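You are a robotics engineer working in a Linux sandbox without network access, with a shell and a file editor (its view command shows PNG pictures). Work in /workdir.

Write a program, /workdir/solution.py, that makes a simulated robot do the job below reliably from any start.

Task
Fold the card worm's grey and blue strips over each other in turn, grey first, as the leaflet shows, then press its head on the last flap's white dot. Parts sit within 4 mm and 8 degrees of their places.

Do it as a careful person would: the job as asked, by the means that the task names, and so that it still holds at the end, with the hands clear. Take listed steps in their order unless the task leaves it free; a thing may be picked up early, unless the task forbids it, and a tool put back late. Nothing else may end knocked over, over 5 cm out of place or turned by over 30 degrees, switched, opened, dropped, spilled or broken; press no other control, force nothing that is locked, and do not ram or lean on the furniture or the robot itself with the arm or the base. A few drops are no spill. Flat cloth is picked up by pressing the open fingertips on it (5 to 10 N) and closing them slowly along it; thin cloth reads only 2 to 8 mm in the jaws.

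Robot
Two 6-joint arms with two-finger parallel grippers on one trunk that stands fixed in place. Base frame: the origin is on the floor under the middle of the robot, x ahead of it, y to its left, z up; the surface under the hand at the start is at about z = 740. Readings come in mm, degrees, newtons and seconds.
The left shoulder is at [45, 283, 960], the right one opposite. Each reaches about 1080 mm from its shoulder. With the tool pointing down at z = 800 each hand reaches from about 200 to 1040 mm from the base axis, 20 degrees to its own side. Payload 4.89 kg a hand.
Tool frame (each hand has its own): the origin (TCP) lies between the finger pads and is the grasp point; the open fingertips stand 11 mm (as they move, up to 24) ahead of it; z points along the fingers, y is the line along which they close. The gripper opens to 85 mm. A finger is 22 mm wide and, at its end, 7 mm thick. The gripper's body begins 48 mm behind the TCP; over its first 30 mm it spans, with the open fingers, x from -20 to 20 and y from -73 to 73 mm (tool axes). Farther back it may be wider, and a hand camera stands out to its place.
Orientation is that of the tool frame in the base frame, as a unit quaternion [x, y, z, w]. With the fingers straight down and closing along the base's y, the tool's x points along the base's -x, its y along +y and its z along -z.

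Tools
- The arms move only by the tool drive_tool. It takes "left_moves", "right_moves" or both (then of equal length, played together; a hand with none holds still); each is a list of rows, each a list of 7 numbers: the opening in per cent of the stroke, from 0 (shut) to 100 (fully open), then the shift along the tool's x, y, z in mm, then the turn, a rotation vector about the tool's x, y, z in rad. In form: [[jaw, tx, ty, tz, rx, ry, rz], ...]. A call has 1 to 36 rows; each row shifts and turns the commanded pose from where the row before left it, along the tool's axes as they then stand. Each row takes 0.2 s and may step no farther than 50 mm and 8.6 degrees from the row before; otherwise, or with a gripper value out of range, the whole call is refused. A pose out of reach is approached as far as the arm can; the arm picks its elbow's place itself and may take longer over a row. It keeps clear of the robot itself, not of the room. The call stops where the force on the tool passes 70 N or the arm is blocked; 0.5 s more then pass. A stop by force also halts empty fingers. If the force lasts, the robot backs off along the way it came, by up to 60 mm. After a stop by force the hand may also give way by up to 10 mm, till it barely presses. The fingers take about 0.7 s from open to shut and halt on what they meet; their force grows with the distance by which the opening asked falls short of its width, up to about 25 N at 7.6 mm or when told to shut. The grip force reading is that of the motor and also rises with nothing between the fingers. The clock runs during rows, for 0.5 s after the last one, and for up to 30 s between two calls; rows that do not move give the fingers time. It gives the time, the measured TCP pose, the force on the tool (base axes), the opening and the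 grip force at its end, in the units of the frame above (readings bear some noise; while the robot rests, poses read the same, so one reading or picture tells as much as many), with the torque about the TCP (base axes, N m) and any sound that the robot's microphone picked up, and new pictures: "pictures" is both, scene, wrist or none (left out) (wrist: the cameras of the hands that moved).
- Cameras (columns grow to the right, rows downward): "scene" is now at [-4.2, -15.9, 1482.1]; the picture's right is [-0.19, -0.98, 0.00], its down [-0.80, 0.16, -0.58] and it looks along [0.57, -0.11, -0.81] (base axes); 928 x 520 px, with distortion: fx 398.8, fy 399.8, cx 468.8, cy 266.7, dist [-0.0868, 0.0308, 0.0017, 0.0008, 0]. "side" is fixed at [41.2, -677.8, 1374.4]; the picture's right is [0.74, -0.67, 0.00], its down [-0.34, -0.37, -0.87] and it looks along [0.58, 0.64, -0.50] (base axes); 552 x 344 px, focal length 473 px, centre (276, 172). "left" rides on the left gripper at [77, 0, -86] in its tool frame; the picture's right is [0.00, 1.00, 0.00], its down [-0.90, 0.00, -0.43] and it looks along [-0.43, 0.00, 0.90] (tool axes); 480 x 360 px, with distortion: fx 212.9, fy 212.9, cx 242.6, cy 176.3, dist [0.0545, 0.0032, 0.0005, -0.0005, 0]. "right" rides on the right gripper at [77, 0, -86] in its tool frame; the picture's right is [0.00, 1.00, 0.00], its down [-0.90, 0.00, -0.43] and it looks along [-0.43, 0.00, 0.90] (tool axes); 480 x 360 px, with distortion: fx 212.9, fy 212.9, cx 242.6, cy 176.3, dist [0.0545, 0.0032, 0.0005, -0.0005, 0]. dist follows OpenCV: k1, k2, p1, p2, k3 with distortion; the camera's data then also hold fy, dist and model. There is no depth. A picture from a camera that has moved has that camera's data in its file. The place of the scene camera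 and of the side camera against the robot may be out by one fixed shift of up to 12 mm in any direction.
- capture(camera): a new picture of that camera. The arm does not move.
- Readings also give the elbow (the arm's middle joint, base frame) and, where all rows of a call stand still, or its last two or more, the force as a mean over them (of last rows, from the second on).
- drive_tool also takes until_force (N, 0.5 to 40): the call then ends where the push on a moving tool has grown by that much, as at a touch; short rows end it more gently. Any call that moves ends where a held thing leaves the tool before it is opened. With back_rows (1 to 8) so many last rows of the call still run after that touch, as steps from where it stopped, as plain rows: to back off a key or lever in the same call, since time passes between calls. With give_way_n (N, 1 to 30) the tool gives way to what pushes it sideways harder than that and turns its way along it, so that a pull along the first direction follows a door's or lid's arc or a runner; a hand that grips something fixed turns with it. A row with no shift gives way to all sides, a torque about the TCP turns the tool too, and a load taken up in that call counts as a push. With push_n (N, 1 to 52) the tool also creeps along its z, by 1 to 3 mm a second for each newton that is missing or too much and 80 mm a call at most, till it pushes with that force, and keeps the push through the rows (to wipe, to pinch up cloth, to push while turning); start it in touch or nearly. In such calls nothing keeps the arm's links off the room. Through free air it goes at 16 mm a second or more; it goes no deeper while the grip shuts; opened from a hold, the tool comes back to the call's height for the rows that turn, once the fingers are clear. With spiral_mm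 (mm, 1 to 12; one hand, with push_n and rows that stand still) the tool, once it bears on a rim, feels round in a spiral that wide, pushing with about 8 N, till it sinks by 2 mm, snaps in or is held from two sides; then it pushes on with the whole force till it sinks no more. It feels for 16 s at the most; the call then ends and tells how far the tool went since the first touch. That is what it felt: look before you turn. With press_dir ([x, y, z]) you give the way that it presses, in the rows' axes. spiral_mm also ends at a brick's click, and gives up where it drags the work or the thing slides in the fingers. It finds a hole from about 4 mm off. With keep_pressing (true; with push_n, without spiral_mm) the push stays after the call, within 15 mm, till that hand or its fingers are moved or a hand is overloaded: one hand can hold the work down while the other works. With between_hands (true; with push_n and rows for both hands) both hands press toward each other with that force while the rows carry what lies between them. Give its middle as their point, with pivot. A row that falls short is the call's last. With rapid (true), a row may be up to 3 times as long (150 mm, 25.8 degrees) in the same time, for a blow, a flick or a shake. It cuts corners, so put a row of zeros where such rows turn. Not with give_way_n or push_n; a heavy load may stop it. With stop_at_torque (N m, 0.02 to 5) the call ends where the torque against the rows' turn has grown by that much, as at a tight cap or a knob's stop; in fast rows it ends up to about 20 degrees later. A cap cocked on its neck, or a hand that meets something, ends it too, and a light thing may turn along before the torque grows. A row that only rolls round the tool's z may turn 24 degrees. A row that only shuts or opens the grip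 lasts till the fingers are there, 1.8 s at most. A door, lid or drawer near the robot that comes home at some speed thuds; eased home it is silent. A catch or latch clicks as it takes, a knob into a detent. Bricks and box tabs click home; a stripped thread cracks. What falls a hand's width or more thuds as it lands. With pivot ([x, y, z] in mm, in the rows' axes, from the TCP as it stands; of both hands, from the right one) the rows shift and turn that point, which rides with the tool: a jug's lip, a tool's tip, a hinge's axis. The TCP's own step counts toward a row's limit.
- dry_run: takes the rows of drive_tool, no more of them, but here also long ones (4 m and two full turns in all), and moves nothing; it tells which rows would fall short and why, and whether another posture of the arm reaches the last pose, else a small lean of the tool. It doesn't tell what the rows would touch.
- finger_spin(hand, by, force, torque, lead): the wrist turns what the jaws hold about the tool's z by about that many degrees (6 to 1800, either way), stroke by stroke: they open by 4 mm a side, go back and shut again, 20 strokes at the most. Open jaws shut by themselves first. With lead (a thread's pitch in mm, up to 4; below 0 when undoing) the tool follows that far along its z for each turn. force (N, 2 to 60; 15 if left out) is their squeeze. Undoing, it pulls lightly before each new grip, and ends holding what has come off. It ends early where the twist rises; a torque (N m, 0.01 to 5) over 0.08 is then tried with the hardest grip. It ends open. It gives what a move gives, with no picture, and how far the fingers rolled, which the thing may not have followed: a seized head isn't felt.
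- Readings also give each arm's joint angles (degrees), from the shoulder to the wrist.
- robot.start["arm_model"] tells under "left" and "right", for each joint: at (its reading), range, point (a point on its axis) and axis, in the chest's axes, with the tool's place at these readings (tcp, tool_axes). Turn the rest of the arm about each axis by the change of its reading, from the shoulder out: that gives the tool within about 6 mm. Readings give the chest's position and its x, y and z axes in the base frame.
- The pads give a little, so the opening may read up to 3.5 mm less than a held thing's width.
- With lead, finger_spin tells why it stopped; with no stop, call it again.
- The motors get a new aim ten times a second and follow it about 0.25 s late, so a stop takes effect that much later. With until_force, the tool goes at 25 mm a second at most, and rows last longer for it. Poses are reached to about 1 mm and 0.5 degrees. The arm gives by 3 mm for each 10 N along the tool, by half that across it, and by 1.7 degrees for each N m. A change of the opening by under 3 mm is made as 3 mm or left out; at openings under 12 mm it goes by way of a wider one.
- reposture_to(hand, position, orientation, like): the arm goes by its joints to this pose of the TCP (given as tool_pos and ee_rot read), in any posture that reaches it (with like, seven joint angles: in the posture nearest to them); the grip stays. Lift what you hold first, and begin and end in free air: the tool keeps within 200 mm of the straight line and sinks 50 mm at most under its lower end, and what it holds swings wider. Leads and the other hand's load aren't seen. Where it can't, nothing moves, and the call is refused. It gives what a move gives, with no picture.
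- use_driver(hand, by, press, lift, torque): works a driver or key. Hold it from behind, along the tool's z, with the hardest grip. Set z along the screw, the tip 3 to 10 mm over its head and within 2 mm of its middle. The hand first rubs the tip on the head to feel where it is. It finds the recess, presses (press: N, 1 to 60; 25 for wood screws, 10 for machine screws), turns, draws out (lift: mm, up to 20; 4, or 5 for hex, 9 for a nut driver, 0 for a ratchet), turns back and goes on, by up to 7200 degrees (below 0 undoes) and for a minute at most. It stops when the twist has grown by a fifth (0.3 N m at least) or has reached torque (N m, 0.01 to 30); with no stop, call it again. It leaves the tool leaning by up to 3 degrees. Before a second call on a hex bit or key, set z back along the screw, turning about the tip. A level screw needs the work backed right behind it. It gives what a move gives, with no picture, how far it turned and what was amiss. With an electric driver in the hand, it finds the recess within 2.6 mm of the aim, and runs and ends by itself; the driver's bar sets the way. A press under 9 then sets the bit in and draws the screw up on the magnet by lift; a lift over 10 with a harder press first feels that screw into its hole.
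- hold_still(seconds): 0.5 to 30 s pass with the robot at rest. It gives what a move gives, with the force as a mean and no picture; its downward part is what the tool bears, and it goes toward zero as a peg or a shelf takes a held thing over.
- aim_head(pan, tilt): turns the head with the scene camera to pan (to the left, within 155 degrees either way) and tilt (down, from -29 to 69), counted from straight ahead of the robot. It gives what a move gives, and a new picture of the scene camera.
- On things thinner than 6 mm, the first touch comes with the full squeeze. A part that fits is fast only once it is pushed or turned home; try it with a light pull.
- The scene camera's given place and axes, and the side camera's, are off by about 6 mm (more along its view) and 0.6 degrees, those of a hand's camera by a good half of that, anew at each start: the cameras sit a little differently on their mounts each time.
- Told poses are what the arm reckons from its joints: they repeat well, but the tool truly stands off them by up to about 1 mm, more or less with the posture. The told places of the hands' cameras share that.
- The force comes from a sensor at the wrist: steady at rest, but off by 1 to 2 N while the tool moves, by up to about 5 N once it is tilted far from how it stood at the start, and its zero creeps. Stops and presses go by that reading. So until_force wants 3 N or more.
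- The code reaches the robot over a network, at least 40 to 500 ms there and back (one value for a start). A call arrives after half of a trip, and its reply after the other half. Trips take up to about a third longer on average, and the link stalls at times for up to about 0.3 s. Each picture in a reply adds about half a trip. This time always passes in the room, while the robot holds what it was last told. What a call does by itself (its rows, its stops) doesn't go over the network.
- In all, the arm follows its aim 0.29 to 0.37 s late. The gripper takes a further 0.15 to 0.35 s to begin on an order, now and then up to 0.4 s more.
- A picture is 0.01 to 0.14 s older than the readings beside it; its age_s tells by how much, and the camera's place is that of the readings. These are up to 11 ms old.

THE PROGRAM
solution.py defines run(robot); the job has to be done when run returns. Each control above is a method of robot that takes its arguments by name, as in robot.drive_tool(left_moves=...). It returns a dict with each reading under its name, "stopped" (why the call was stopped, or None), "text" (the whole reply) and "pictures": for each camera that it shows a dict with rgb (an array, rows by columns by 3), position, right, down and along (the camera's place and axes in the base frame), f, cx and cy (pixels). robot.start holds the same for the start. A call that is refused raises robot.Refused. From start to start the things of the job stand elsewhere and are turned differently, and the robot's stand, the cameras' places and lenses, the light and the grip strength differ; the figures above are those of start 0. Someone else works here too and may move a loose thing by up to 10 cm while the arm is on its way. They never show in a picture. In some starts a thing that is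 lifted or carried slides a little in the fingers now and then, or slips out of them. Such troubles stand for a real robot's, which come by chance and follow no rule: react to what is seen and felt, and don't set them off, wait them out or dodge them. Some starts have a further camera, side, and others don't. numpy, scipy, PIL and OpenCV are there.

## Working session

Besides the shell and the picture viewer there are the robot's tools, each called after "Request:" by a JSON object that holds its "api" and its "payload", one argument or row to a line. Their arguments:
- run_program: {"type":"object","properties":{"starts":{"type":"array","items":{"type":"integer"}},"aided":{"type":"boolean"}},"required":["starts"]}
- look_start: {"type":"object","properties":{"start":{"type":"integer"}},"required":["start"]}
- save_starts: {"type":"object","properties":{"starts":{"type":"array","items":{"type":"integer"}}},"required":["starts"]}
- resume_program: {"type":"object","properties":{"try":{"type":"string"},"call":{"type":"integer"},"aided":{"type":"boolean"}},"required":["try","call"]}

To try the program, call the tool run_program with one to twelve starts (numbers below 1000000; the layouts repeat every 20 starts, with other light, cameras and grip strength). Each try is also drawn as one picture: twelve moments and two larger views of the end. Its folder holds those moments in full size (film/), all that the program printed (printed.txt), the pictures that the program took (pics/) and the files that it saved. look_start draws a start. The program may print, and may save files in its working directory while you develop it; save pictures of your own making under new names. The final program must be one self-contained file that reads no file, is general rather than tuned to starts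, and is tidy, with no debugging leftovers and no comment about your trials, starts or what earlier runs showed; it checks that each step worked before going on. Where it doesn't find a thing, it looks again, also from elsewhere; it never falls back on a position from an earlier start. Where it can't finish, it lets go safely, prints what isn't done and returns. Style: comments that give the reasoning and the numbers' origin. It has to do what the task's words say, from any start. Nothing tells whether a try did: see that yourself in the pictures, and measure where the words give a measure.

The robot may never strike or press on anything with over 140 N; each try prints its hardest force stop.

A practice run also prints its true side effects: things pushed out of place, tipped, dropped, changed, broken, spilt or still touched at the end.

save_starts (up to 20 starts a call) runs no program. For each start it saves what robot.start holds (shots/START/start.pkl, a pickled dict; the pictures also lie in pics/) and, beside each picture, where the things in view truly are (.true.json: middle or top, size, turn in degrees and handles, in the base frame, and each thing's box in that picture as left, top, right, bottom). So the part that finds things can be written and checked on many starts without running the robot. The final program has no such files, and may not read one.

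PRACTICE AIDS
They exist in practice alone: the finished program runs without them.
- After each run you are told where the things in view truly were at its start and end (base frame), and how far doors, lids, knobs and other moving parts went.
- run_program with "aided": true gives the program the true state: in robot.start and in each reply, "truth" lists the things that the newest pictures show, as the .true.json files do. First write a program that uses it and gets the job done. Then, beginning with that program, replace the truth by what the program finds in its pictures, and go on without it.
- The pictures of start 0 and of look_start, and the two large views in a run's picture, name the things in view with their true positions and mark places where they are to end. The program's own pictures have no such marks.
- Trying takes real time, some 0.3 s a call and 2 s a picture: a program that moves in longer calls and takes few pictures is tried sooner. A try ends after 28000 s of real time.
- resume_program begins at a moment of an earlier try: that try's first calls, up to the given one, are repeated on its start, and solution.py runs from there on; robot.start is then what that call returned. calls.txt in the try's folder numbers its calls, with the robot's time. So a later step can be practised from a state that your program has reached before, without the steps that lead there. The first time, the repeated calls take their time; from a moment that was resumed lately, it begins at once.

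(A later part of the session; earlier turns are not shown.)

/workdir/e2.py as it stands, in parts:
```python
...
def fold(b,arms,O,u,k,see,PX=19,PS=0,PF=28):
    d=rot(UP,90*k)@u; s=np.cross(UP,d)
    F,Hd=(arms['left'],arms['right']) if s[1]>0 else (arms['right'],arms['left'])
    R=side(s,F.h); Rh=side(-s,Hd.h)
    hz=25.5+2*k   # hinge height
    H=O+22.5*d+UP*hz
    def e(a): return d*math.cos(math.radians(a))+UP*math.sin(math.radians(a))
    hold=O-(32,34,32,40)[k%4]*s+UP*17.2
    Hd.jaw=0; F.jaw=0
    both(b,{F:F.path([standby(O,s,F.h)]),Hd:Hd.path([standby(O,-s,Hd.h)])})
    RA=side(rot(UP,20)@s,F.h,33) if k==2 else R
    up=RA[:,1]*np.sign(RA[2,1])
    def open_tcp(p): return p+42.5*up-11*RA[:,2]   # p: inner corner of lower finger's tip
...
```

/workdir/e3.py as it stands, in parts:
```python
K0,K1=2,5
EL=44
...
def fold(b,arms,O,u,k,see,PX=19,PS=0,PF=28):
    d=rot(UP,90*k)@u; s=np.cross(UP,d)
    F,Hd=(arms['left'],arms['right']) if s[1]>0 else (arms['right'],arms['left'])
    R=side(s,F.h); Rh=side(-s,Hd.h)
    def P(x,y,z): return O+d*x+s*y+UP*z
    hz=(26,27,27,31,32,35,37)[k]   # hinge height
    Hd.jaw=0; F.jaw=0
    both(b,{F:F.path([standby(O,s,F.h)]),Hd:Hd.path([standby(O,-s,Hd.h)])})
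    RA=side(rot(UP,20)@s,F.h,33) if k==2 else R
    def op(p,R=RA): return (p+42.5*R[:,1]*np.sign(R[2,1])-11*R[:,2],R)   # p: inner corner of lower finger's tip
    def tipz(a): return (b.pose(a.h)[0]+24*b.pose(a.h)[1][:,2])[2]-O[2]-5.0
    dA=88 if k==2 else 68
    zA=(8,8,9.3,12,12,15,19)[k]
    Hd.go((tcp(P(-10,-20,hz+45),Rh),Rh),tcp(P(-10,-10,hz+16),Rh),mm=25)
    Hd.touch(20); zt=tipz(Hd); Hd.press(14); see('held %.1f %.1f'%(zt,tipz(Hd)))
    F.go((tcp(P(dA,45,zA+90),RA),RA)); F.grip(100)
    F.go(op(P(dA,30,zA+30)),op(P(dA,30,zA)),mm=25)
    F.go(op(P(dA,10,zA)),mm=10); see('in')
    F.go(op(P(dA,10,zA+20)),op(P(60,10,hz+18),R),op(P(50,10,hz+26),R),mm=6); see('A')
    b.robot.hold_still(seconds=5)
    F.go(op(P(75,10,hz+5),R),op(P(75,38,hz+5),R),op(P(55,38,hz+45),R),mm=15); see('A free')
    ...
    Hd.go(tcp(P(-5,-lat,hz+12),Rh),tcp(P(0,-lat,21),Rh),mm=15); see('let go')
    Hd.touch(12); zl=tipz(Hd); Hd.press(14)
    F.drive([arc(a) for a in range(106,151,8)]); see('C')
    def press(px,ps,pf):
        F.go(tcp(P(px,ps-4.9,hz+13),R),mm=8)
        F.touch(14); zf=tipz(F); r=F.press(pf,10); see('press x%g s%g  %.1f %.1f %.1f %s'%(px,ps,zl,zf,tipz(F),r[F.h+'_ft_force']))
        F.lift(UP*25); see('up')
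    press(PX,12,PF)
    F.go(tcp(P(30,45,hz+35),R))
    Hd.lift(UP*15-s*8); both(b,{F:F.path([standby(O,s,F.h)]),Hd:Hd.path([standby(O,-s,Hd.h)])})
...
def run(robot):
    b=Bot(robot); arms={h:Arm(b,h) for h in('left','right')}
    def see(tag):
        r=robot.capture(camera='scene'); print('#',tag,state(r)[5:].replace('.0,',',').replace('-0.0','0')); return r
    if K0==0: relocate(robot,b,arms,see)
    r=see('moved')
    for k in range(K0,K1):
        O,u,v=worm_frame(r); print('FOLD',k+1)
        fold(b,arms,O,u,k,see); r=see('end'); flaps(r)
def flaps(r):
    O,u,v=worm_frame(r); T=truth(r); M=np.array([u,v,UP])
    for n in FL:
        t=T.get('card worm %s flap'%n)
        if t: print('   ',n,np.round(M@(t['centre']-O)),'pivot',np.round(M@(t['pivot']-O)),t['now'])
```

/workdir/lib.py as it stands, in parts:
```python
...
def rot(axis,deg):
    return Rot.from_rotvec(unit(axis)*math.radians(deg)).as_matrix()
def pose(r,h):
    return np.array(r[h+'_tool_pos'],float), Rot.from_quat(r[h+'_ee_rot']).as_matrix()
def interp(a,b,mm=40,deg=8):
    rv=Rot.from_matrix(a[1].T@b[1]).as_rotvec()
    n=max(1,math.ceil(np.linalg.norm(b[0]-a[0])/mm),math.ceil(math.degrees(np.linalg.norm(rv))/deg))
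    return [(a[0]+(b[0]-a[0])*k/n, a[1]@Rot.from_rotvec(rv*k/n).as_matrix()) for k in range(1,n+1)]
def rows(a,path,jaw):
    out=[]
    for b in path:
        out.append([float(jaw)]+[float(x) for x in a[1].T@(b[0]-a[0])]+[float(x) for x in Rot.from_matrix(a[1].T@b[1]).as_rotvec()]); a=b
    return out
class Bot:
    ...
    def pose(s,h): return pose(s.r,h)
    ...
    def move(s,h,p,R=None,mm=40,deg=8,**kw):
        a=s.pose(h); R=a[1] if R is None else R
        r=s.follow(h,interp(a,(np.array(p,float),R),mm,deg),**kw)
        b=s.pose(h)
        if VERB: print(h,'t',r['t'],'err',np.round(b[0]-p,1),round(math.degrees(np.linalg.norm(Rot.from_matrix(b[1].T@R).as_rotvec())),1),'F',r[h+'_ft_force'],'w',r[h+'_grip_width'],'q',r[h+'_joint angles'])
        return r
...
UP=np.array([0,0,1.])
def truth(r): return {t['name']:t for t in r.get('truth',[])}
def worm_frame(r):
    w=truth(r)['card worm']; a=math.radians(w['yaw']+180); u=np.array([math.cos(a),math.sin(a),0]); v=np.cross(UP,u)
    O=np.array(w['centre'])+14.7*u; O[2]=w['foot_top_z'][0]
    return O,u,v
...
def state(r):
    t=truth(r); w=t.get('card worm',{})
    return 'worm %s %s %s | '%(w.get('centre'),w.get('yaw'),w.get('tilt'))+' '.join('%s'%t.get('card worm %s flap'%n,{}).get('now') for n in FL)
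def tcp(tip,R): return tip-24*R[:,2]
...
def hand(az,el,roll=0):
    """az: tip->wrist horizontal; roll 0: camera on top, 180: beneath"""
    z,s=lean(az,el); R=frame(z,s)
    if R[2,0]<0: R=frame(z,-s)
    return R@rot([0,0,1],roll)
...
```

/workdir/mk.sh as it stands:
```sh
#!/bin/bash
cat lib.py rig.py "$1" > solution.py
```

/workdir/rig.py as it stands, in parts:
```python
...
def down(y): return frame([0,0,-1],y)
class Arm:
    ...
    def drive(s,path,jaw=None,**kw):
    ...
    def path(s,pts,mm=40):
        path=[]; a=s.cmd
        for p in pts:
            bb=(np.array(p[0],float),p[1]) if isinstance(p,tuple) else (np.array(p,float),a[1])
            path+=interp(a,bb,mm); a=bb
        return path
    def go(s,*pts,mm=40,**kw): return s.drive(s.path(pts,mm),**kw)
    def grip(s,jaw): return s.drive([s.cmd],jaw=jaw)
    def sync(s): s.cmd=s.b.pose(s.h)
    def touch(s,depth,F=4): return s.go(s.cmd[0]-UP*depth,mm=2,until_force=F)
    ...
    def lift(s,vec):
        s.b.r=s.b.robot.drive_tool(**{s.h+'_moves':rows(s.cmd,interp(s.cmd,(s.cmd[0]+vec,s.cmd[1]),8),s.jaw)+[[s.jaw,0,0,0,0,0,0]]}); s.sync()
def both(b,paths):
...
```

Request:
{"api": "resume_program", "payload": {
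  "try": "runs/013_start9",
  "call": 74,
  "aided": true
}}

```text
start 9: the program ran to its end; ended at 282 s after 112 calls; force stops 0; side effects: none; picture: runs/015_start9/film.png
truly, at the start (base frame, mm): card worm middle [469.0, -77.0, 762.0], turned -86.0 degrees; worm head middle [371.0, 79.0, 772.0], turned 98.0 degrees; concertina leaflet middle [669.0, -19.0, 882.0], turned -86.0 degrees; blue tape gun middle [564.0, 327.0, 769.0], turned 5.0 degrees; card worm last grey flap middle [455.0, 126.0, 766.0], turned to -0.0 degrees (shut -180.0, open 0.0); card worm third grey flap middle [459.0, 72.0, 769.0], turned to -0.0 degrees (shut 180.0, open 0.0); card worm second grey flap middle [462.0, 27.0, 771.0], turned to -0.6 degrees (shut -180.0, open 0.0); card worm first grey flap middle [465.0, -18.0, 773.0], turned to -2.1 degrees (shut 180.0, open 0.0); concertina project board middle [511.0, -29.0, 744.0], turned -86.0 degrees; card worm first blue flap middle [423.0, -66.0, 774.0], turned to -0.5 degrees (shut 180.0, open 0.0); card worm second blue flap middle [378.0, -69.0, 773.0], turned to -0.0 degrees (shut -180.0, open 0.0)
truly, at the end (base frame, mm): card worm middle [409.0, -9.0, 762.0], turned -45.0 degrees; worm head middle [398.0, -215.0, 772.0], turned 98.0 degrees; card worm third blue flap middle [358.0, -39.0, 785.0], turned to -0.1 degrees (shut 180.0, open 0.0); card worm third grey flap middle [399.0, 2.0, 787.0], turned to 173.9 degrees (shut 180.0, open 0.0); card worm second blue flap middle [399.0, 2.0, 784.0], turned to -176.7 degrees (shut -180.0, open 0.0); card worm second grey flap middle [399.0, 2.0, 781.0], turned to -177.7 degrees (shut -180.0, open 0.0); card worm first blue flap middle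 [399.0, 2.0, 778.0], turned to 178.5 degrees (shut 180.0, open 0.0); card worm first grey flap middle [399.0, 2.0, 776.0], turned to 179.3 degrees (shut 180.0, open 0.0); card worm last grey flap middle [438.0, -36.0, 792.0], turned to 0.1 degrees (shut -180.0, open 0.0); concertina project board middle [511.0, -29.0, 744.0], turned -86.0 degrees; concertina leaflet middle [669.0, -19.0, 882.0], turned -86.0 degrees; blue tape gun middle [564.0, 327.0, 769.0], turned 5.0 degrees
truly, parts that move: card worm last grey flap turns from -180 (shut) to 0 (open) degrees: -0 at the start, -0 to 7.1 on the way, 0.1 at the end; card worm third grey flap turns from 180 (shut) to 0 (open) degrees: -0 at the start, -1.2 to 181.3 on the way, 173.9 at the end; card worm second grey flap turns from -180 (shut) to 0 (open) degrees: -0.6 at the start, -181.1 to 2 on the way, -177.7 at the end; card worm first grey flap turns from 180 (shut) to 0 (open) degrees: -2.1 at the start, -2.1 to 184 on the way, 179.3 at the end; card worm first blue flap turns from 180 (shut) to 0 (open) degrees: -0.5 at the start, -0.5 to 181 on the way, 178.5 at the end; card worm second blue flap turns from -180 (shut) to 0 (open) degrees: -0 at the start, -181.4 to 0.7 on the way, -176.7 at the end; card worm third blue flap turns from 180 (shut) to 0 (open) degrees: 0 at the start, -0.1 to 0.4 on the way, -0.1 at the end
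.] -0.0
FOLD 4
# held 36.5 31.7 [408, -9, 762.0] -45.0 0 | 182.9 180.8 -150.9 0.7 27.2 0.0 7.1
# in [408, -8, 762.0] -45.0 0 | 180.8 180.7 -180.7 0.7 9.7 0.0 0.2
# A [408, -8, 762.0] -45.0 0 | 180.8 180.5 -180.7 -70.4 9.7 0.4 0.2
# A free [408, -8, 762.0] -45.0 0 | 180.8 180.7 -180.7 -37.4 9.7 0.4 0.2
# B in [408, -8, 762.0] -45.0 0 | 180.8 180.7 -180.7 -37.4 9.7 0.4 0.2
# B [408, -8, 762.0] -45.0 0 | 180.8 180.7 -180.7 -121.9 9.7 0 0.2
# let go [408, -8, 762.0] -45.0 0 | 179.3 179.5 -172.8 -121.0 9.8 0 0.2
# C [408, -8, 762.0] -45.0 0 | 179.3 179.6 -178.1 -164.0 9.9 0 0.2
# press x19 s12  10.2 31.3 31.3 [-2.7, -0.9, 26.8] [408, -8, 762.0] -45.0 0 | 180.7 181.0 -180.7 -181.3 10.3 -0.1 0.2
# up [409, -8, 762.0] -45.0 0 | 179.3 178.4 -177.1 -165.5 10.3 -0.1 0.2
# end [409, -8, 762.0] -45.0 0 | 179.3 178.4 -177.1 -165.4 10.3 -0.1 0.2
    first grey [ 0.  1. 27.] pivot [23.  1. 26.] 179.3
    first blue [ 0.  1. 29.] pivot [ 0. 23. 27.] 178.4
    second grey [ 0.  1. 32.] pivot [-22.   1.  29.] -177.1
    second blue [ 0. -1. 39.] pivot [  0. -22.  32.] -165.4
    third grey [45.  1. 38.] pivot [23.  1. 35.] 10.3
    third blue [ 0. 56. 52.] pivot [-1. 21. 46.] -0.1
    last grey [98.  1. 50.] pivot [67.  1. 41.] 0.2
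FOLD 5
# held 31.2 30.6 [409, -8, 762.0] -45.0 0 | 180.7 180.9 -180.7 -181.4 10.3 -0.1 0.2
# in [409, -8, 762.0] -45.0 0 | 180.7 180.9 -180.7 -181.4 10.3 -0.1 0.2
# A [409, -9, 762.0] -45.0 0 | 180.7 180.9 -180.7 -181.4 69.0 -0.1 0.1
# A free [409, -9, 762.0] -45.0 0 | 180.7 180.9 -180.7 -181.4 35.8 -0.1 0.1
# B in [409, -9, 762.0] -45.0 0 | 180.7 180.9 -180.7 -181.4 35.8 -0.1 0.1
# B [409, -9, 762.0] -45.0 0 | 180.7 180.9 -180.7 -181.4 121.6 -0.1 0.1
# let go [409, -9, 762.0] -45.0 0 | 180.7 180.0 -179.4 -173.1 121.2 -0.1 0.1
# C [409, -9, 762.0] -45.0 0 | 180.6 179.9 -179.1 -177.7 164.8 -0.1 0.1
# press x19 s12  10.4 33.4 33.0 [0.7, -2.5, 27.9] [409, -9, 762.0] -45.0 0 | 180.0 180.7 -181.1 -180.7 181.3 -0.1 0.1
# up [409, -9, 762.0] -45.0 0 | 179.3 178.5 -177.7 -176.8 174.3 -0.1 0.1
# end [409, -9, 762.0] -45.0 0 | 179.3 178.5 -177.7 -176.7 173.9 -0.1 0.1
    first grey [ 0. -1. 27.] pivot [23. -1. 26.] 179.3
    first blue [ 0. -1. 29.] pivot [ 0. 22. 27.] 178.5
    second grey [ 0. -1. 32.] pivot [-22.  -1.  29.] -177.7
    second blue [ 0. -1. 35.] pivot [  0. -23.  32.] -176.7
    third grey [ 0. -1. 38.] pivot [22. -0. 35.] 173.9
    third blue [ 0. 57. 36.] pivot [ 0. 22. 37.] -0.1
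    last grey [-54.  -1.  43.] pivot [-22.  -1.  42.] 0.1
```

```bash
cd /workdir && head -24 runs/015_start9/printed.txt; cat runs/015_start9/calls.txt | tail -4
```

```text
# moved [409, -9, 762.0] -45.0 0 | 184.0 179.1 2.0 0.7 0.7 0.0 0.0
FOLD 3
# held 27.7 27.7 [409, -9, 762.0] -45.0 0 | 184.0 180.9 2.0 0.7 0.7 0.0 0.0
# in [409, -9, 762.0] -45.0 0 | 183.8 180.9 2.0 0.7 0.7 0.0 0.0
# A [409, -9, 762.0] -45.0 0 | 179.3 180.0 -66.6 0.7 -0.3 0.0 0
# A free [409, -9, 762.0] -45.0 0 | 180.0 180.7 -32.0 0.7 -0.2 0.0 0
# B in [409, -9, 762.0] -45.0 0 | 180.0 180.7 -32.0 0.7 -0.2 0.0 0
# B [409, -9, 762.0] -45.0 0 | 179.7 180.4 -125.1 0.7 -0.8 0.0 0
# let go [409, -9, 762.0] -45.0 0 | 179.2 176.8 -124.8 0.7 -0.9 0.0 0
# C [409, -9, 762.0] -45.0 0 | 179.6 178.4 -169.4 0.7 -1.1 0.0 0
# press x19 s12  10.3 29.2 29.0 [-6.5, -0.1, 28.5] [409, -9, 762.0] -45.0 0 | 180.8 180.7 -180.7 0.7 -1.2 0.0 0
# up [409, -9, 762.0] -45.0 0 | 179.3 178.8 -135.1 0.7 -0.7 0.0 0
# end [409, -9, 762.0] -45.0 0 | 179.3 178.6 -109.1 0.7 -0.6 0.0 0
    first grey [-1. -0. 27.] pivot [22. -0. 26.] 179.3
    first blue [ 0.  1. 29.] pivot [-1. 23. 27.] 178.6
    second grey [-17.   1.  51.] pivot [-22.   1.  29.] -109.1
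    second blue [  0. -45.  30.] pivot [  0. -22.  32.] 0.7
    third grey [-1.  1. 93.] pivot [-11.   1.  73.] -0.6
    third blue [   0. -103.   31.] pivot [  0. -67.  28.] 0.0
    last grey [ 18.  -0. 145.] pivot [  9.   1. 114.] -0.0
FOLD 4
# held 36.5 31.7 [408, -9, 762.0] -45.0 0 | 182.9 180.8 -150.9 0.7 27.2 0.0 7.1
# in [408, -8, 762.0] -45.0 0 | 180.8 180.7 -180.7 0.7 9.7 0.0 0.2
# A [408, -8, 762.0] -45.0 0 | 180.8 180.5 -180.7 -70.4 9.7 0.4 0.2
183 279.1 s drive_tool
184 280.5 s drive_tool
185 282.0 s drive_tool
186 282.0 s capture
```

```bash
cd /workdir && sed -n 74,112p runs/015_start9/calls.txt | tr '\n' ';'
cat > e4.py <<'EOF'
EL=44
def side(a,h,el=EL): return hand(a,el,90 if h=='left' else -90)
def run(robot):
    b=Bot(robot); arms={h:Arm(b,h) for h in('left','right')}
    def see(tag):
        r=robot.capture(camera='scene'); print('#',tag,state(r)[5:].replace('.0,',',').replace('-0.0','0')); return r
    r=see('start'); O,u,v=worm_frame(r); k=2
    d=rot(UP,90*k)@u; s=np.cross(UP,d); F=arms['left']; F.jaw=0; R=side(s,'left'); hz=28
    def P(x,y,z): return O+d*x+s*y+UP*z
    def arc(a): r=np.interp(a,[0,90,150],[40,34,24]); return (tcp(P(22.5+r*math.cos(math.radians(a)),12,hz+r*math.sin(math.radians(a))),R),R)
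    Rt=rot(s,12)@R
    if Rt[:,0]@d*Rt[2,0]>0: Rt=rot(s,-12)@R
    xs=np.sign(Rt[:,0]@d); ys=-np.sign(Rt[2,1])
    def corner(p): return (p-24*Rt[:,2]-11*xs*Rt[:,0]-7*ys*Rt[:,1],Rt)
    for px,pf in SERIES:
        F.go(arc(150),corner(P(px,10,hz+8)),mm=8); F.touch(12); 
        z=(b.pose('left')[0]-corner(O)[0])[2]; r=F.press(pf,10); at=b.pose('left')[0]-corner(O)[0]; see('press %g %g z %.1f at %.1f %.1f %.1f %s'%(px,pf,z,at@d,at@s,at[2],r['left_ft_force']))
        F.lift(UP*20); F.go(arc(90),arc(60),mm=15); robot.hold_still(seconds=1); see('   free')
        F.drive([arc(a) for a in range(70,151,10)])
SERIES=[(6,25),(9,25),(11,25),(13,25),(15,25),(17,25),(19,25),(21,25)]
EOF
./mk.sh e4.py && python -c "import solution"
```

```text
74 120.9 s capture;75 121.0 s capture;76 124.1 s drive_tool;77 125.7 s drive_tool;78 127.8 s drive_tool;79 130.0 s drive_tool;80 130.1 s capture;81 131.8 s drive_tool;82 133.4 s drive_tool;83 135.0 s drive_tool;84 136.1 s drive_tool;85 136.1 s capture;86 139.6 s drive_tool;87 139.7 s capture;88 145.2 s hold_still;89 147.5 s drive_tool;90 147.5 s capture;91 149.2 s drive_tool;92 151.8 s drive_tool;93 151.9 s capture;94 155.4 s drive_tool;95 155.4 s capture;96 156.5 s drive_tool;97 158.1 s drive_tool;98 158.1 s capture;99 159.8 s drive_tool;100 162.0 s drive_tool;101 163.9 s drive_tool;102 163.9 s capture;103 165.2 s drive_tool;104 166.8 s drive_tool;105 169.4 s drive_tool;106 169.5 s capture;107 171.2 s drive_tool;108 171.2 s capture;109 172.3 s drive_tool;110 173.7 s drive_tool;111 175.0 s drive_tool;112 175.0 s capture;
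```

Request:
{"api": "resume_program", "payload": {
  "try": "runs/015_start9",
  "call": 102,
  "aided": true
}}

```text
start 9: the program ran to its end; ended at 266 s after 73 calls; force stops 0; side effects: worm card is still touched; picture: runs/016_start9/film.png
truly, at the start (base frame, mm): card worm middle [469.0, -77.0, 762.0], turned -86.0 degrees; worm head middle [371.0, 79.0, 772.0], turned 98.0 degrees; concertina leaflet middle [669.0, -19.0, 882.0], turned -86.0 degrees; blue tape gun middle [564.0, 327.0, 769.0], turned 5.0 degrees; card worm last grey flap middle [455.0, 126.0, 766.0], turned to -0.0 degrees (shut -180.0, open 0.0); card worm third grey flap middle [459.0, 72.0, 769.0], turned to -0.0 degrees (shut 180.0, open 0.0); card worm second grey flap middle [462.0, 27.0, 771.0], turned to -0.6 degrees (shut -180.0, open 0.0); card worm first grey flap middle [465.0, -18.0, 773.0], turned to -2.1 degrees (shut 180.0, open 0.0); concertina project board middle [511.0, -29.0, 744.0], turned -86.0 degrees; card worm first blue flap middle [423.0, -66.0, 774.0], turned to -0.5 degrees (shut 180.0, open 0.0); card worm second blue flap middle [378.0, -69.0, 773.0], turned to -0.0 degrees (shut -180.0, open 0.0)
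truly, at the end (base frame, mm): card worm middle [409.0, -9.0, 762.0], turned -45.0 degrees; worm head middle [398.0, -215.0, 772.0], turned 98.0 degrees; card worm second blue flap middle [431.0, 33.0, 779.0], turned to 0.8 degrees (shut -180.0, open 0.0); card worm second grey flap middle [399.0, 1.0, 784.0], turned to -170.9 degrees (shut -180.0, open 0.0); card worm first blue flap middle [399.0, 1.0, 778.0], turned to 178.7 degrees (shut 180.0, open 0.0); card worm first grey flap middle [399.0, 1.0, 776.0], turned to 179.3 degrees (shut 180.0, open 0.0); card worm third grey flap middle [368.0, 32.0, 790.0], turned to -0.9 degrees (shut 180.0, open 0.0); card worm third blue flap middle [471.0, 73.0, 780.0], turned to 0.0 degrees (shut 180.0, open 0.0); card worm last grey flap middle [330.0, 71.0, 797.0], turned to -0.0 degrees (shut -180.0, open 0.0); concertina project board middle [511.0, -29.0, 744.0], turned -86.0 degrees; concertina leaflet middle [669.0, -19.0, 882.0], turned -86.0 degrees; blue tape gun middle [564.0, 327.0, 769.0], turned 5.0 degrees
truly, parts that move: card worm last grey flap turns from -180 (shut) to 0 (open) degrees: -0 at the start, -0.1 to -0 on the way, -0 at the end; card worm third grey flap turns from 180 (shut) to 0 (open) degrees: -0 at the start, -1.6 to 0.7 on the way, -0.9 at the end; card worm second grey flap turns from -180 (shut) to 0 (open) degrees: -0.6 at the start, -180.8 to 2 on the way, -170.9 at the end; card worm first grey flap turns from 180 (shut) to 0 (open) degrees: -2.1 at the start, -2.1 to 184 on the way, 179.3 at the end; card worm first blue flap turns from 180 (shut) to 0 (open) degrees: -0.5 at the start, -0.5 to 180.9 on the way, 178.7 at the end; card worm second blue flap turns from -180 (shut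) to 0 (open) degrees: -0 at the start, -0 to 0.8 on the way, 0.8 at the end; card worm third blue flap turns from 180 (shut) to 0 (open) degrees: 0 at the start, 0 to 0 on the way, 0 at the end
# start [409, -9, 762.0] -45.0 0 | 179.6 178.4 -169.4 0.7 -1.1 0.0 0
# press 6 25 z 28.9 at 5.7 10.4 28.0 [-6.9, 0.7, 25.5] [409, -9, 762.0] -45.0 0 | 180.8 180.7 -180.8 0.7 -1.1 0.0 0
#    free [409, -9, 762.0] -45.0 0 | 179.2 178.3 -110.1 0.7 -1.0 0.0 0
# press 9 25 z 28.9 at 9.4 10.3 28.2 [-7.2, 0.7, 26.4] [409, -9, 762.0] -45.0 0 | 180.8 180.7 -180.7 0.7 -1.2 0.0 0
#    free [409, -9, 762.0] -45.0 0 | 179.3 178.4 -113.4 0.7 -1.0 0.0 0
# press 11 25 z 29.0 at 10.6 9.7 28.1 [-6.1, 0.4, 22.5] [409, -9, 762.0] -45.0 0 | 180.8 180.7 -180.7 0.7 -1.2 0.0 0
#    free [409, -9, 762.0] -45.0 0 | 179.3 178.5 -114.1 0.7 -0.9 0.0 0
# press 13 25 z 29.0 at 13.2 9.9 28.1 [-7.1, 1.0, 26.0] [409, -9, 762.0] -45.0 0 | 180.8 180.7 -180.7 0.7 -1.1 0.0 0
#    free [409, -9, 762.0] -45.0 0 | 179.3 178.5 -114.3 0.7 -0.7 0.0 0
# press 15 25 z 29.7 at 15.2 10.0 28.1 [-6.0, 0.0, 23.3] [409, -9, 762.0] -45.0 0 | 180.8 180.7 -180.7 0.7 -1.6 0.0 -0.1
#    free [409, -9, 762.0] -45.0 0 | 179.3 178.5 -114.3 0.7 -0.7 0.0 -0.1
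# press 17 25 z 29.0 at 16.1 10.3 28.0 [-9.5, 0.6, 27.2] [409, -9, 762.0] -45.0 0 | 180.8 180.7 -180.7 0.7 -1.2 0.0 -0.1
#    free [409, -9, 762.0] -45.0 0 | 179.3 178.5 -114.3 0.7 -0.3 0.0 0
# press 19 25 z 29.6 at 18.5 10.2 28.0 [-7.0, 0.6, 26.2] [409, -9, 762.0] -45.0 0 | 180.8 180.7 -180.7 0.7 -1.1 0.0 0
#    free [409, -9, 762.0] -45.0 0 | 179.3 178.6 -114.3 0.7 -0.5 0.0 0.0
# press 21 25 z 29.1 at 20.6 9.7 28.1 [-6.4, 0.8, 25.4] [409, -9, 762.0] -45.0 0 | 180.8 180.7 -180.7 0.8 -0.9 0.0 0
#    free [409, -9, 762.0] -45.0 0 | 179.3 178.8 -170.9 0.8 -0.9 0.0 0
```

```bash
cd /workdir && python - <<'EOF'
s=open('/workdir/e4.py').read()
s=s.replace("rot(s,12)","rot(s,3)").replace("rot(s,-12)","rot(s,-3)")
s=s.replace("for px,pf in SERIES","for px,pf,ps in SERIES").replace("corner(P(px,10,hz+8))","corner(P(px,ps,hz+8))")
s=s[:s.index("SERIES=")]+"SERIES=[(27,6,10),(27,9,10),(27,12,10),(27,15,10),(27,18,10),(27,22,10),(27,28,10),(27,40,10),(27,28,0),(27,28,-10)]\n"
open('/workdir/e4.py','w').write(s)
EOF
./mk.sh e4.py && python -c "import solution"
```

```text
(no output)
```

Request:
{"api": "resume_program", "payload": {
  "try": "runs/015_start9",
  "call": 102,
  "aided": true
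}}

```text
start 9: the program ran to its end; ended at 292 s after 91 calls; force stops 0; side effects: worm card grey2 is still touched; worm card is still touched; picture: runs/017_start9/film.png
truly, at the start (base frame, mm): card worm middle [469.0, -77.0, 762.0], turned -86.0 degrees; worm head middle [371.0, 79.0, 772.0], turned 98.0 degrees; concertina leaflet middle [669.0, -19.0, 882.0], turned -86.0 degrees; blue tape gun middle [564.0, 327.0, 769.0], turned 5.0 degrees; card worm last grey flap middle [455.0, 126.0, 766.0], turned to -0.0 degrees (shut -180.0, open 0.0); card worm third grey flap middle [459.0, 72.0, 769.0], turned to -0.0 degrees (shut 180.0, open 0.0); card worm second grey flap middle [462.0, 27.0, 771.0], turned to -0.6 degrees (shut -180.0, open 0.0); card worm first grey flap middle [465.0, -18.0, 773.0], turned to -2.1 degrees (shut 180.0, open 0.0); concertina project board middle [511.0, -29.0, 744.0], turned -86.0 degrees; card worm first blue flap middle [423.0, -66.0, 774.0], turned to -0.5 degrees (shut 180.0, open 0.0); card worm second blue flap middle [378.0, -69.0, 773.0], turned to -0.0 degrees (shut -180.0, open 0.0)
truly, at the end (base frame, mm): card worm middle [409.0, -10.0, 762.0], turned -45.0 degrees; worm head middle [398.0, -215.0, 772.0], turned 98.0 degrees; card worm second blue flap middle [431.0, 33.0, 779.0], turned to 1.1 degrees (shut -180.0, open 0.0); card worm second grey flap middle [399.0, 1.0, 784.0], turned to -171.1 degrees (shut -180.0, open 0.0); card worm first blue flap middle [399.0, 1.0, 778.0], turned to 178.6 degrees (shut 180.0, open 0.0); card worm first grey flap middle [399.0, 1.0, 776.0], turned to 179.3 degrees (shut 180.0, open 0.0); card worm third grey flap middle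 [368.0, 32.0, 790.0], turned to -0.7 degrees (shut 180.0, open 0.0); card worm third blue flap middle [472.0, 73.0, 779.0], turned to 0.1 degrees (shut 180.0, open 0.0); card worm last grey flap middle [330.0, 70.0, 797.0], turned to -0.1 degrees (shut -180.0, open 0.0); concertina project board middle [511.0, -29.0, 744.0], turned -86.0 degrees; concertina leaflet middle [669.0, -19.0, 882.0], turned -86.0 degrees; blue tape gun middle [564.0, 327.0, 769.0], turned 5.0 degrees
truly, parts that move: card worm last grey flap turns from -180 (shut) to 0 (open) degrees: -0 at the start, -0.1 to -0 on the way, -0.1 at the end; card worm third grey flap turns from 180 (shut) to 0 (open) degrees: -0 at the start, -1.6 to -0 on the way, -0.7 at the end; card worm second grey flap turns from -180 (shut) to 0 (open) degrees: -0.6 at the start, -179 to -0.6 on the way, -171.1 at the end; card worm first grey flap turns from 180 (shut) to 0 (open) degrees: -2.1 at the start, -2.1 to 182.5 on the way, 179.3 at the end; card worm first blue flap turns from 180 (shut) to 0 (open) degrees: -0.5 at the start, -0.5 to 180.8 on the way, 178.6 at the end; card worm second blue flap turns from -180 (shut) to 0 (open) degrees: -0 at the start, -0 to 1.1 on the way, 1.1 at the end; card worm third blue flap turns from 180 (shut) to 0 (open) degrees: 0 at the start, 0 to 0.1 on the way, 0.1 at the end
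# start [409, -9, 762.0] -45.0 0 | 179.6 178.4 -169.4 0.7 -1.1 0.0 0
# press 27 6 z 28.9 at 26.6 10.2 28.8 [-2.6, -1.0, 6.2] [409, -9, 762.0] -45.0 0 | 180.9 180.7 -178.1 0.8 -1.1 0.0 0
#    free [409, -9, 762.0] -45.0 0 | 179.3 178.4 -107.4 0.8 -0.8 0.0 0
# press 27 9 z 28.8 at 27.4 9.8 28.7 [-3.7, -0.7, 9.5] [409, -9, 762.0] -45.0 0 | 180.9 180.7 -177.9 0.9 -1.6 0.1 -0.1
#    free [409, -9, 762.0] -45.0 0 | 179.3 178.5 -114.3 0.9 -1.0 0.1 -0.1
# press 27 12 z 29.0 at 27.2 10.3 28.9 [-4.0, -0.5, 12.4] [409, -9, 762.0] -45.0 0 | 180.9 180.7 -178.1 0.9 -0.9 0.1 -0.1
#    free [409, -9, 762.0] -45.0 0 | 179.3 179.0 -141.4 0.9 -0.9 0.1 -0.1
# press 27 15 z 28.9 at 26.7 9.7 28.7 [-5.0, -0.8, 15.3] [409, -9, 762.0] -45.0 0 | 180.9 180.7 -178.3 0.9 -0.7 0.1 -0.1
#    free [409, -9, 762.0] -45.0 0 | 179.3 178.9 -168.6 0.9 -0.7 0.1 -0.1
# press 27 18 z 29.1 at 27.1 9.7 28.8 [-5.9, -0.4, 18.9] [409, -9, 762.0] -45.0 0 | 180.9 180.7 -178.3 0.9 -0.7 0.1 -0.1
#    free [409, -9, 762.0] -45.0 0 | 179.3 178.8 -168.9 0.9 -0.7 0.1 -0.1
# press 27 22 z 28.8 at 26.6 9.9 28.5 [-6.7, 0.1, 21.9] [409, -9, 762.0] -45.0 0 | 180.9 180.7 -178.7 0.9 -0.7 0.1 -0.1
#    free [409, -9, 762.0] -45.0 0 | 179.3 178.9 -169.2 0.9 -0.7 0.1 -0.1
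# press 27 28 z 29.1 at 27.1 9.8 28.8 [-8.3, 0.7, 28.5] [409, -9, 762.0] -45.0 0 | 181.0 180.7 -178.8 0.9 -0.7 0.1 -0.1
#    free [409, -9, 762.0] -45.0 0 | 179.3 178.7 -169.3 0.9 -0.7 0.1 -0.1
# press 27 40 z 28.9 at 27.0 10.2 28.4 [-11.1, 1.3, 41.8] [409, -9, 762.0] -45.0 0 | 181.0 180.8 -179.0 1.0 -0.7 0.1 -0.1
#    free [409, -9, 762.0] -45.0 0 | 179.3 178.8 -169.6 1.0 -0.7 0.1 -0.1
# press 27 28 z 29.0 at 27.2 -0.5 28.7 [-7.2, 0.9, 28.0] [409, -9, 762.0] -45.0 0 | 181.0 180.7 -178.6 1.0 -0.7 0.1 -0.1
#    free [409, -9, 762.0] -45.0 0 | 179.3 178.9 -169.6 1.0 -0.7 0.1 -0.1
# press 27 28 z 29.1 at 26.7 -9.9 28.7 [-7.9, 0.9, 28.1] [409, -10, 762.0] -45.0 0 | 181.0 180.7 -178.9 1.1 -0.7 0.1 -0.1
#    free [409, -10, 762.0] -45.0 0 | 179.3 178.7 -169.5 1.1 -0.7 0.1 -0.1
```

```bash
cd /workdir
python - <<'EOF'
s=open('/workdir/e3.py').read()
a=s.index("    def press(px,ps,pf):"); b=s.index("    F.go(tcp(P(30,45,hz+35),R))")
s=s[:a]+'''    def tilted(p,deg):
        Q=rot(s,deg)@R   # the end towards the strip's root sinks
        return (tcp(p+rot(s,deg)@(-4.9*s+5.0*UP),Q),Q)
    F.go(tilted(P(23,14,hz+8),3),mm=8)
    F.touch(14); zf=tipz(F); c=b.pose(F.h)[0]-tilted(O,3)[0]+O
    F.sync(); path=[tilted(c,a) for a in (3,3,3,3,3,3,3,3,2.5,2,1.5,1,.5,0,-.5,-1,-1)]
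    r=b.r=b.robot.drive_tool(**{F.h+'_moves':rows(F.cmd,path,0)},push_n=28,press_dir=list(F.cmd[1].T@-UP)); F.cmd=path[-1]
    see('press %.1f %.1f %.1f %s'%(zl,zf,tipz(F),r[F.h+'_ft_force']))
    F.lift(UP*25); see('up')
'''+s[b:]
s=s.replace("hz=(26,27,27,31,32,35,37)[k]","hz=25.5+2*k").replace("zA=(8,8,9.3,12,12,15,19)[k]","zA=(8,8,9.3,10,10,10,19)[k]")
s=s.replace("K0,K1=2,5","K0,K1=2,7")
s=s.replace("r=see('end'); flaps(r)","r=see('end')\n    flaps(r); head(robot,b,arms,see)")
s+='''def head(robot,b,arms,see):
    L,Rt=arms['left'],arms['right']
    both(b,{L:L.path([([400,300,1000],down([0,1,0]))]),Rt:Rt.path([([400,-250,950],down([0,1,0]))])})
    r=see('head'); O,u,v=worm_frame(r); h=truth(r)['worm head']; print(h); hp=np.array(h['centre']); hp[2]=749+26
    G=down([0,1,0])
    Rt.go((hp+UP*80,G),hp,jaw=75); Rt.grip(0); print('head w',b.r['right_grip_width']); h=truth(see('gripped'))['worm head']; print(h)
    want=truth(r)['card worm']['yaw']+TURN
    G2=rot(UP,(want-h['yaw']+180)%360-180)@G
    Rt.go(hp+UP*70,(O+UP*96,G2),O+UP*78,mm=25); Rt.touch(20,3); print(b.r['text']); see('touch')
    r=Rt.press(15,10,False); print(r['text']); print(truth(see('pressed'))['worm head'])
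    Rt.grip(80); Rt.lift(UP*60); Rt.go(([400,-250,950],down([0,1,0])))
    r=see('done'); flaps(r); print(truth(r)['worm head'])
TURN=180
'''
open('/workdir/e3.py','w').write(s)
EOF
./mk.sh e3.py && python -c "import solution"
```

```text
(no output)
```

Request:
{"api": "resume_program", "payload": {
  "try": "runs/013_start9",
  "call": 74,
  "aided": true
}}

```text
start 9: the program ran to its end; ended at 420 s after 200 calls; force stops 0; side effects: none; picture: runs/018_start9/film.png
truly, at the start (base frame, mm): card worm middle [469.0, -77.0, 762.0], turned -86.0 degrees; worm head middle [371.0, 79.0, 772.0], turned 98.0 degrees; concertina leaflet middle [669.0, -19.0, 882.0], turned -86.0 degrees; blue tape gun middle [564.0, 327.0, 769.0], turned 5.0 degrees; card worm last grey flap middle [455.0, 126.0, 766.0], turned to -0.0 degrees (shut -180.0, open 0.0); card worm third grey flap middle [459.0, 72.0, 769.0], turned to -0.0 degrees (shut 180.0, open 0.0); card worm second grey flap middle [462.0, 27.0, 771.0], turned to -0.6 degrees (shut -180.0, open 0.0); card worm first grey flap middle [465.0, -18.0, 773.0], turned to -2.1 degrees (shut 180.0, open 0.0); concertina project board middle [511.0, -29.0, 744.0], turned -86.0 degrees; card worm first blue flap middle [423.0, -66.0, 774.0], turned to -0.5 degrees (shut 180.0, open 0.0); card worm second blue flap middle [378.0, -69.0, 773.0], turned to -0.0 degrees (shut -180.0, open 0.0)
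truly, at the end (base frame, mm): card worm middle [411.0, -9.0, 762.0], turned -45.0 degrees; worm head middle [402.0, 1.0, 810.0], turned 135.0 degrees; card worm third grey flap middle [401.0, 1.0, 783.0], turned to 180.8 degrees (shut 180.0, open 0.0); blue tape gun middle [564.0, 327.0, 769.0], turned 5.0 degrees; card worm second blue flap middle [401.0, 1.0, 781.0], turned to -181.3 degrees (shut -180.0, open 0.0); card worm second grey flap middle [401.0, 1.0, 779.0], turned to -180.6 degrees (shut -180.0, open 0.0); card worm first blue flap middle [401.0, 1.0, 777.0], turned to 180.7 degrees (shut 180.0, open 0.0); card worm last grey flap middle [394.0, 8.0, 786.0], turned to -181.4 degrees (shut -180.0, open 0.0); card worm first grey flap middle [401.0, 1.0, 775.0], turned to 180.7 degrees (shut 180.0, open 0.0); card worm third blue flap middle [410.0, 10.0, 785.0], turned to 180.6 degrees (shut 180.0, open 0.0); concertina project board middle [512.0, -29.0, 744.0], turned -86.0 degrees; brown carton right bottom flap middle [450.0, 535.0, 745.0], turned to -0.0 degrees (shut 90.0, open 0.0); concertina leaflet middle [669.0, -19.0, 882.0], turned -86.0 degrees; brown carton back bottom flap middle [446.0, 570.0, 752.0], turned to 0.0 degrees (shut 90.0, open 0.0); brown carton right wall middle [540.0, 535.0, 745.0], turned to 2.0 degrees (shut 90.0, open 0.0); brown carton back wall middle [540.0, 570.0, 752.0], turned to 178.0 degrees (shut 90.0, open 0.0)
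truly, parts that move: card worm last grey flap turns from -180 (shut) to 0 (open) degrees: -0 at the start, -181.7 to 0.2 on the way, -181.4 at the end; card worm third grey flap turns from 180 (shut) to 0 (open) degrees: -0 at the start, -1 to 181.4 on the way, 180.8 at the end; card worm second grey flap turns from -180 (shut) to 0 (open) degrees: -0.6 at the start, -181 to 2 on the way, -180.6 at the end; card worm first grey flap turns from 180 (shut) to 0 (open) degrees: -2.1 at the start, -2.1 to 184 on the way, 180.7 at the end; card worm first blue flap turns from 180 (shut) to 0 (open) degrees: -0.5 at the start, -0.5 to 181 on the way, 180.7 at the end; card worm second blue flap turns from -180 (shut) to 0 (open) degrees: -0 at the start, -181.8 to 0.8 on the way, -181.3 at the end; card worm third blue flap turns from 180 (shut) to 0 (open) degrees: 0 at the start, -0.1 to 180.9 on the way, 180.6 at the end; brown carton right bottom flap turns from 90 (shut) to 0 (open) degrees: -0 at the start, -0 to -0 on the way, -0 at the end
89.9, -2.2]
left_elbow: [-78.8, 406.9, 1362.0]
right_tool_pos: [401.5, 0.6, 813.5]
right_ee_rot: [-0.315, 0.949, -0.002, -0.002]
right_ft_force: [-0.4, 0.3, 1.2]
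right_ft_torque: [-0.02, -0.12, 0.02]
right_grip_width: 40.0
right_finger_force: 43.1
right_joint angles: [36.7, 23.2, 0.0, 115.4, 138.3, 90.2, 0.0]
right_elbow: [190.1, -314.0, 1351.1]
right joints allow a turn about the tool's z of: [170.0, -170.0]
chest position: [0.1, 0.1, 960.0]
chest axes: [[1.0, 0.0, 0.0], [0.0, 1.0, 0.0], [0.0, 0.0, 1.0]]
head pan, tilt: [-0.1, 58.3]
stopped in row 9 (right hand): the force on the tool changed by as much as was asked; the commanded pose now lies on the row's line, as far along as the tool got
# touch [411, -10, 762.0] -45.0 0 | 180.7 180.7 -180.4 -181.1 180.9 180.4 -181.3
t: 413.0
left_tool_pos: [399.3, 299.2, 1000.6]
left_ee_rot: [-0.001, 1.0, -0.001, -0.001]
left_ft_force: [0.2, -0.2, -0.2]
left_mean force: [0.25, -0.23, -0.29]
left_ft_torque: [0.01, 0.07, -0.01]
left_grip_width: 0.0
left_finger_force: 33.9
left_joint angles: [-2.4, -19.1, 0.0, 126.8, 107.6, 89.9, -2.2]
left_elbow: [-78.8, 406.9, 1362.0]
right_tool_pos: [401.6, 0.8, 812.8]
right_ee_rot: [-0.315, 0.949, -0.005, -0.001]
right_ft_force: [-3.4, -1.6, 15.5]
right_mean force: [-3.21, -0.65, 13.46]
right_ft_torque: [-0.17, -0.1, 0.01]
right_grip_width: 40.0
right_finger_force: 42.9
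right_joint angles: [36.8, 23.4, 0.0, 115.4, 138.4, 90.5, 0.1]
right_elbow: [191.1, -313.0, 1349.8]
right joints allow a turn about the tool's z of: [170.0, -170.0]
chest position: [-0.1, 0.1, 960.0]
chest axes: [[1.0, 0.0, 0.0003], [0.0, 1.0, 0.0], [-0.0003, 0.0, 1.0]]
head pan, tilt: [-0.1, 58.3]
# pressed [411, -9, 762.0] -45.0 0 | 180.8 180.9 -180.8 -181.5 181.2 180.7 -181.7
{'name': 'worm head', 'centre': [402.0, 1.0, 810.0], 'size': [42.0, 42.0, 46.0], 'yaw': 135.0, 'tilt': 0, 'foot_top_z': [787.0, 833.0]}
# done [411, -9, 762.0] -45.0 0 | 180.7 180.7 -180.6 -181.3 180.8 180.6 -181.4
    first grey [-1. -0. 26.] pivot [22. -0. 26.] 180.7
    first blue [-1. -0. 28.] pivot [-1. 23. 27.] 180.7
    second grey [-1. -0. 30.] pivot [-23.  -0.  28.] -180.6
    second blue [-1. -0. 32.] pivot [ -1. -23.  30.] -181.3
    third grey [-1. -0. 34.] pivot [22. -0. 32.] 180.8
    third blue [ -1. -13.  36.] pivot [-1. 23. 34.] 180.6
    last grey [ 9. -0. 37.] pivot [-23.  -0.  36.] -181.4
{'name': 'worm head', 'centre': [402.0, 1.0, 810.0], 'size': [42.0, 42.0, 46.0], 'yaw': 135.0, 'tilt': 1, 'foot_top_z': [787.0, 834.0]}
```

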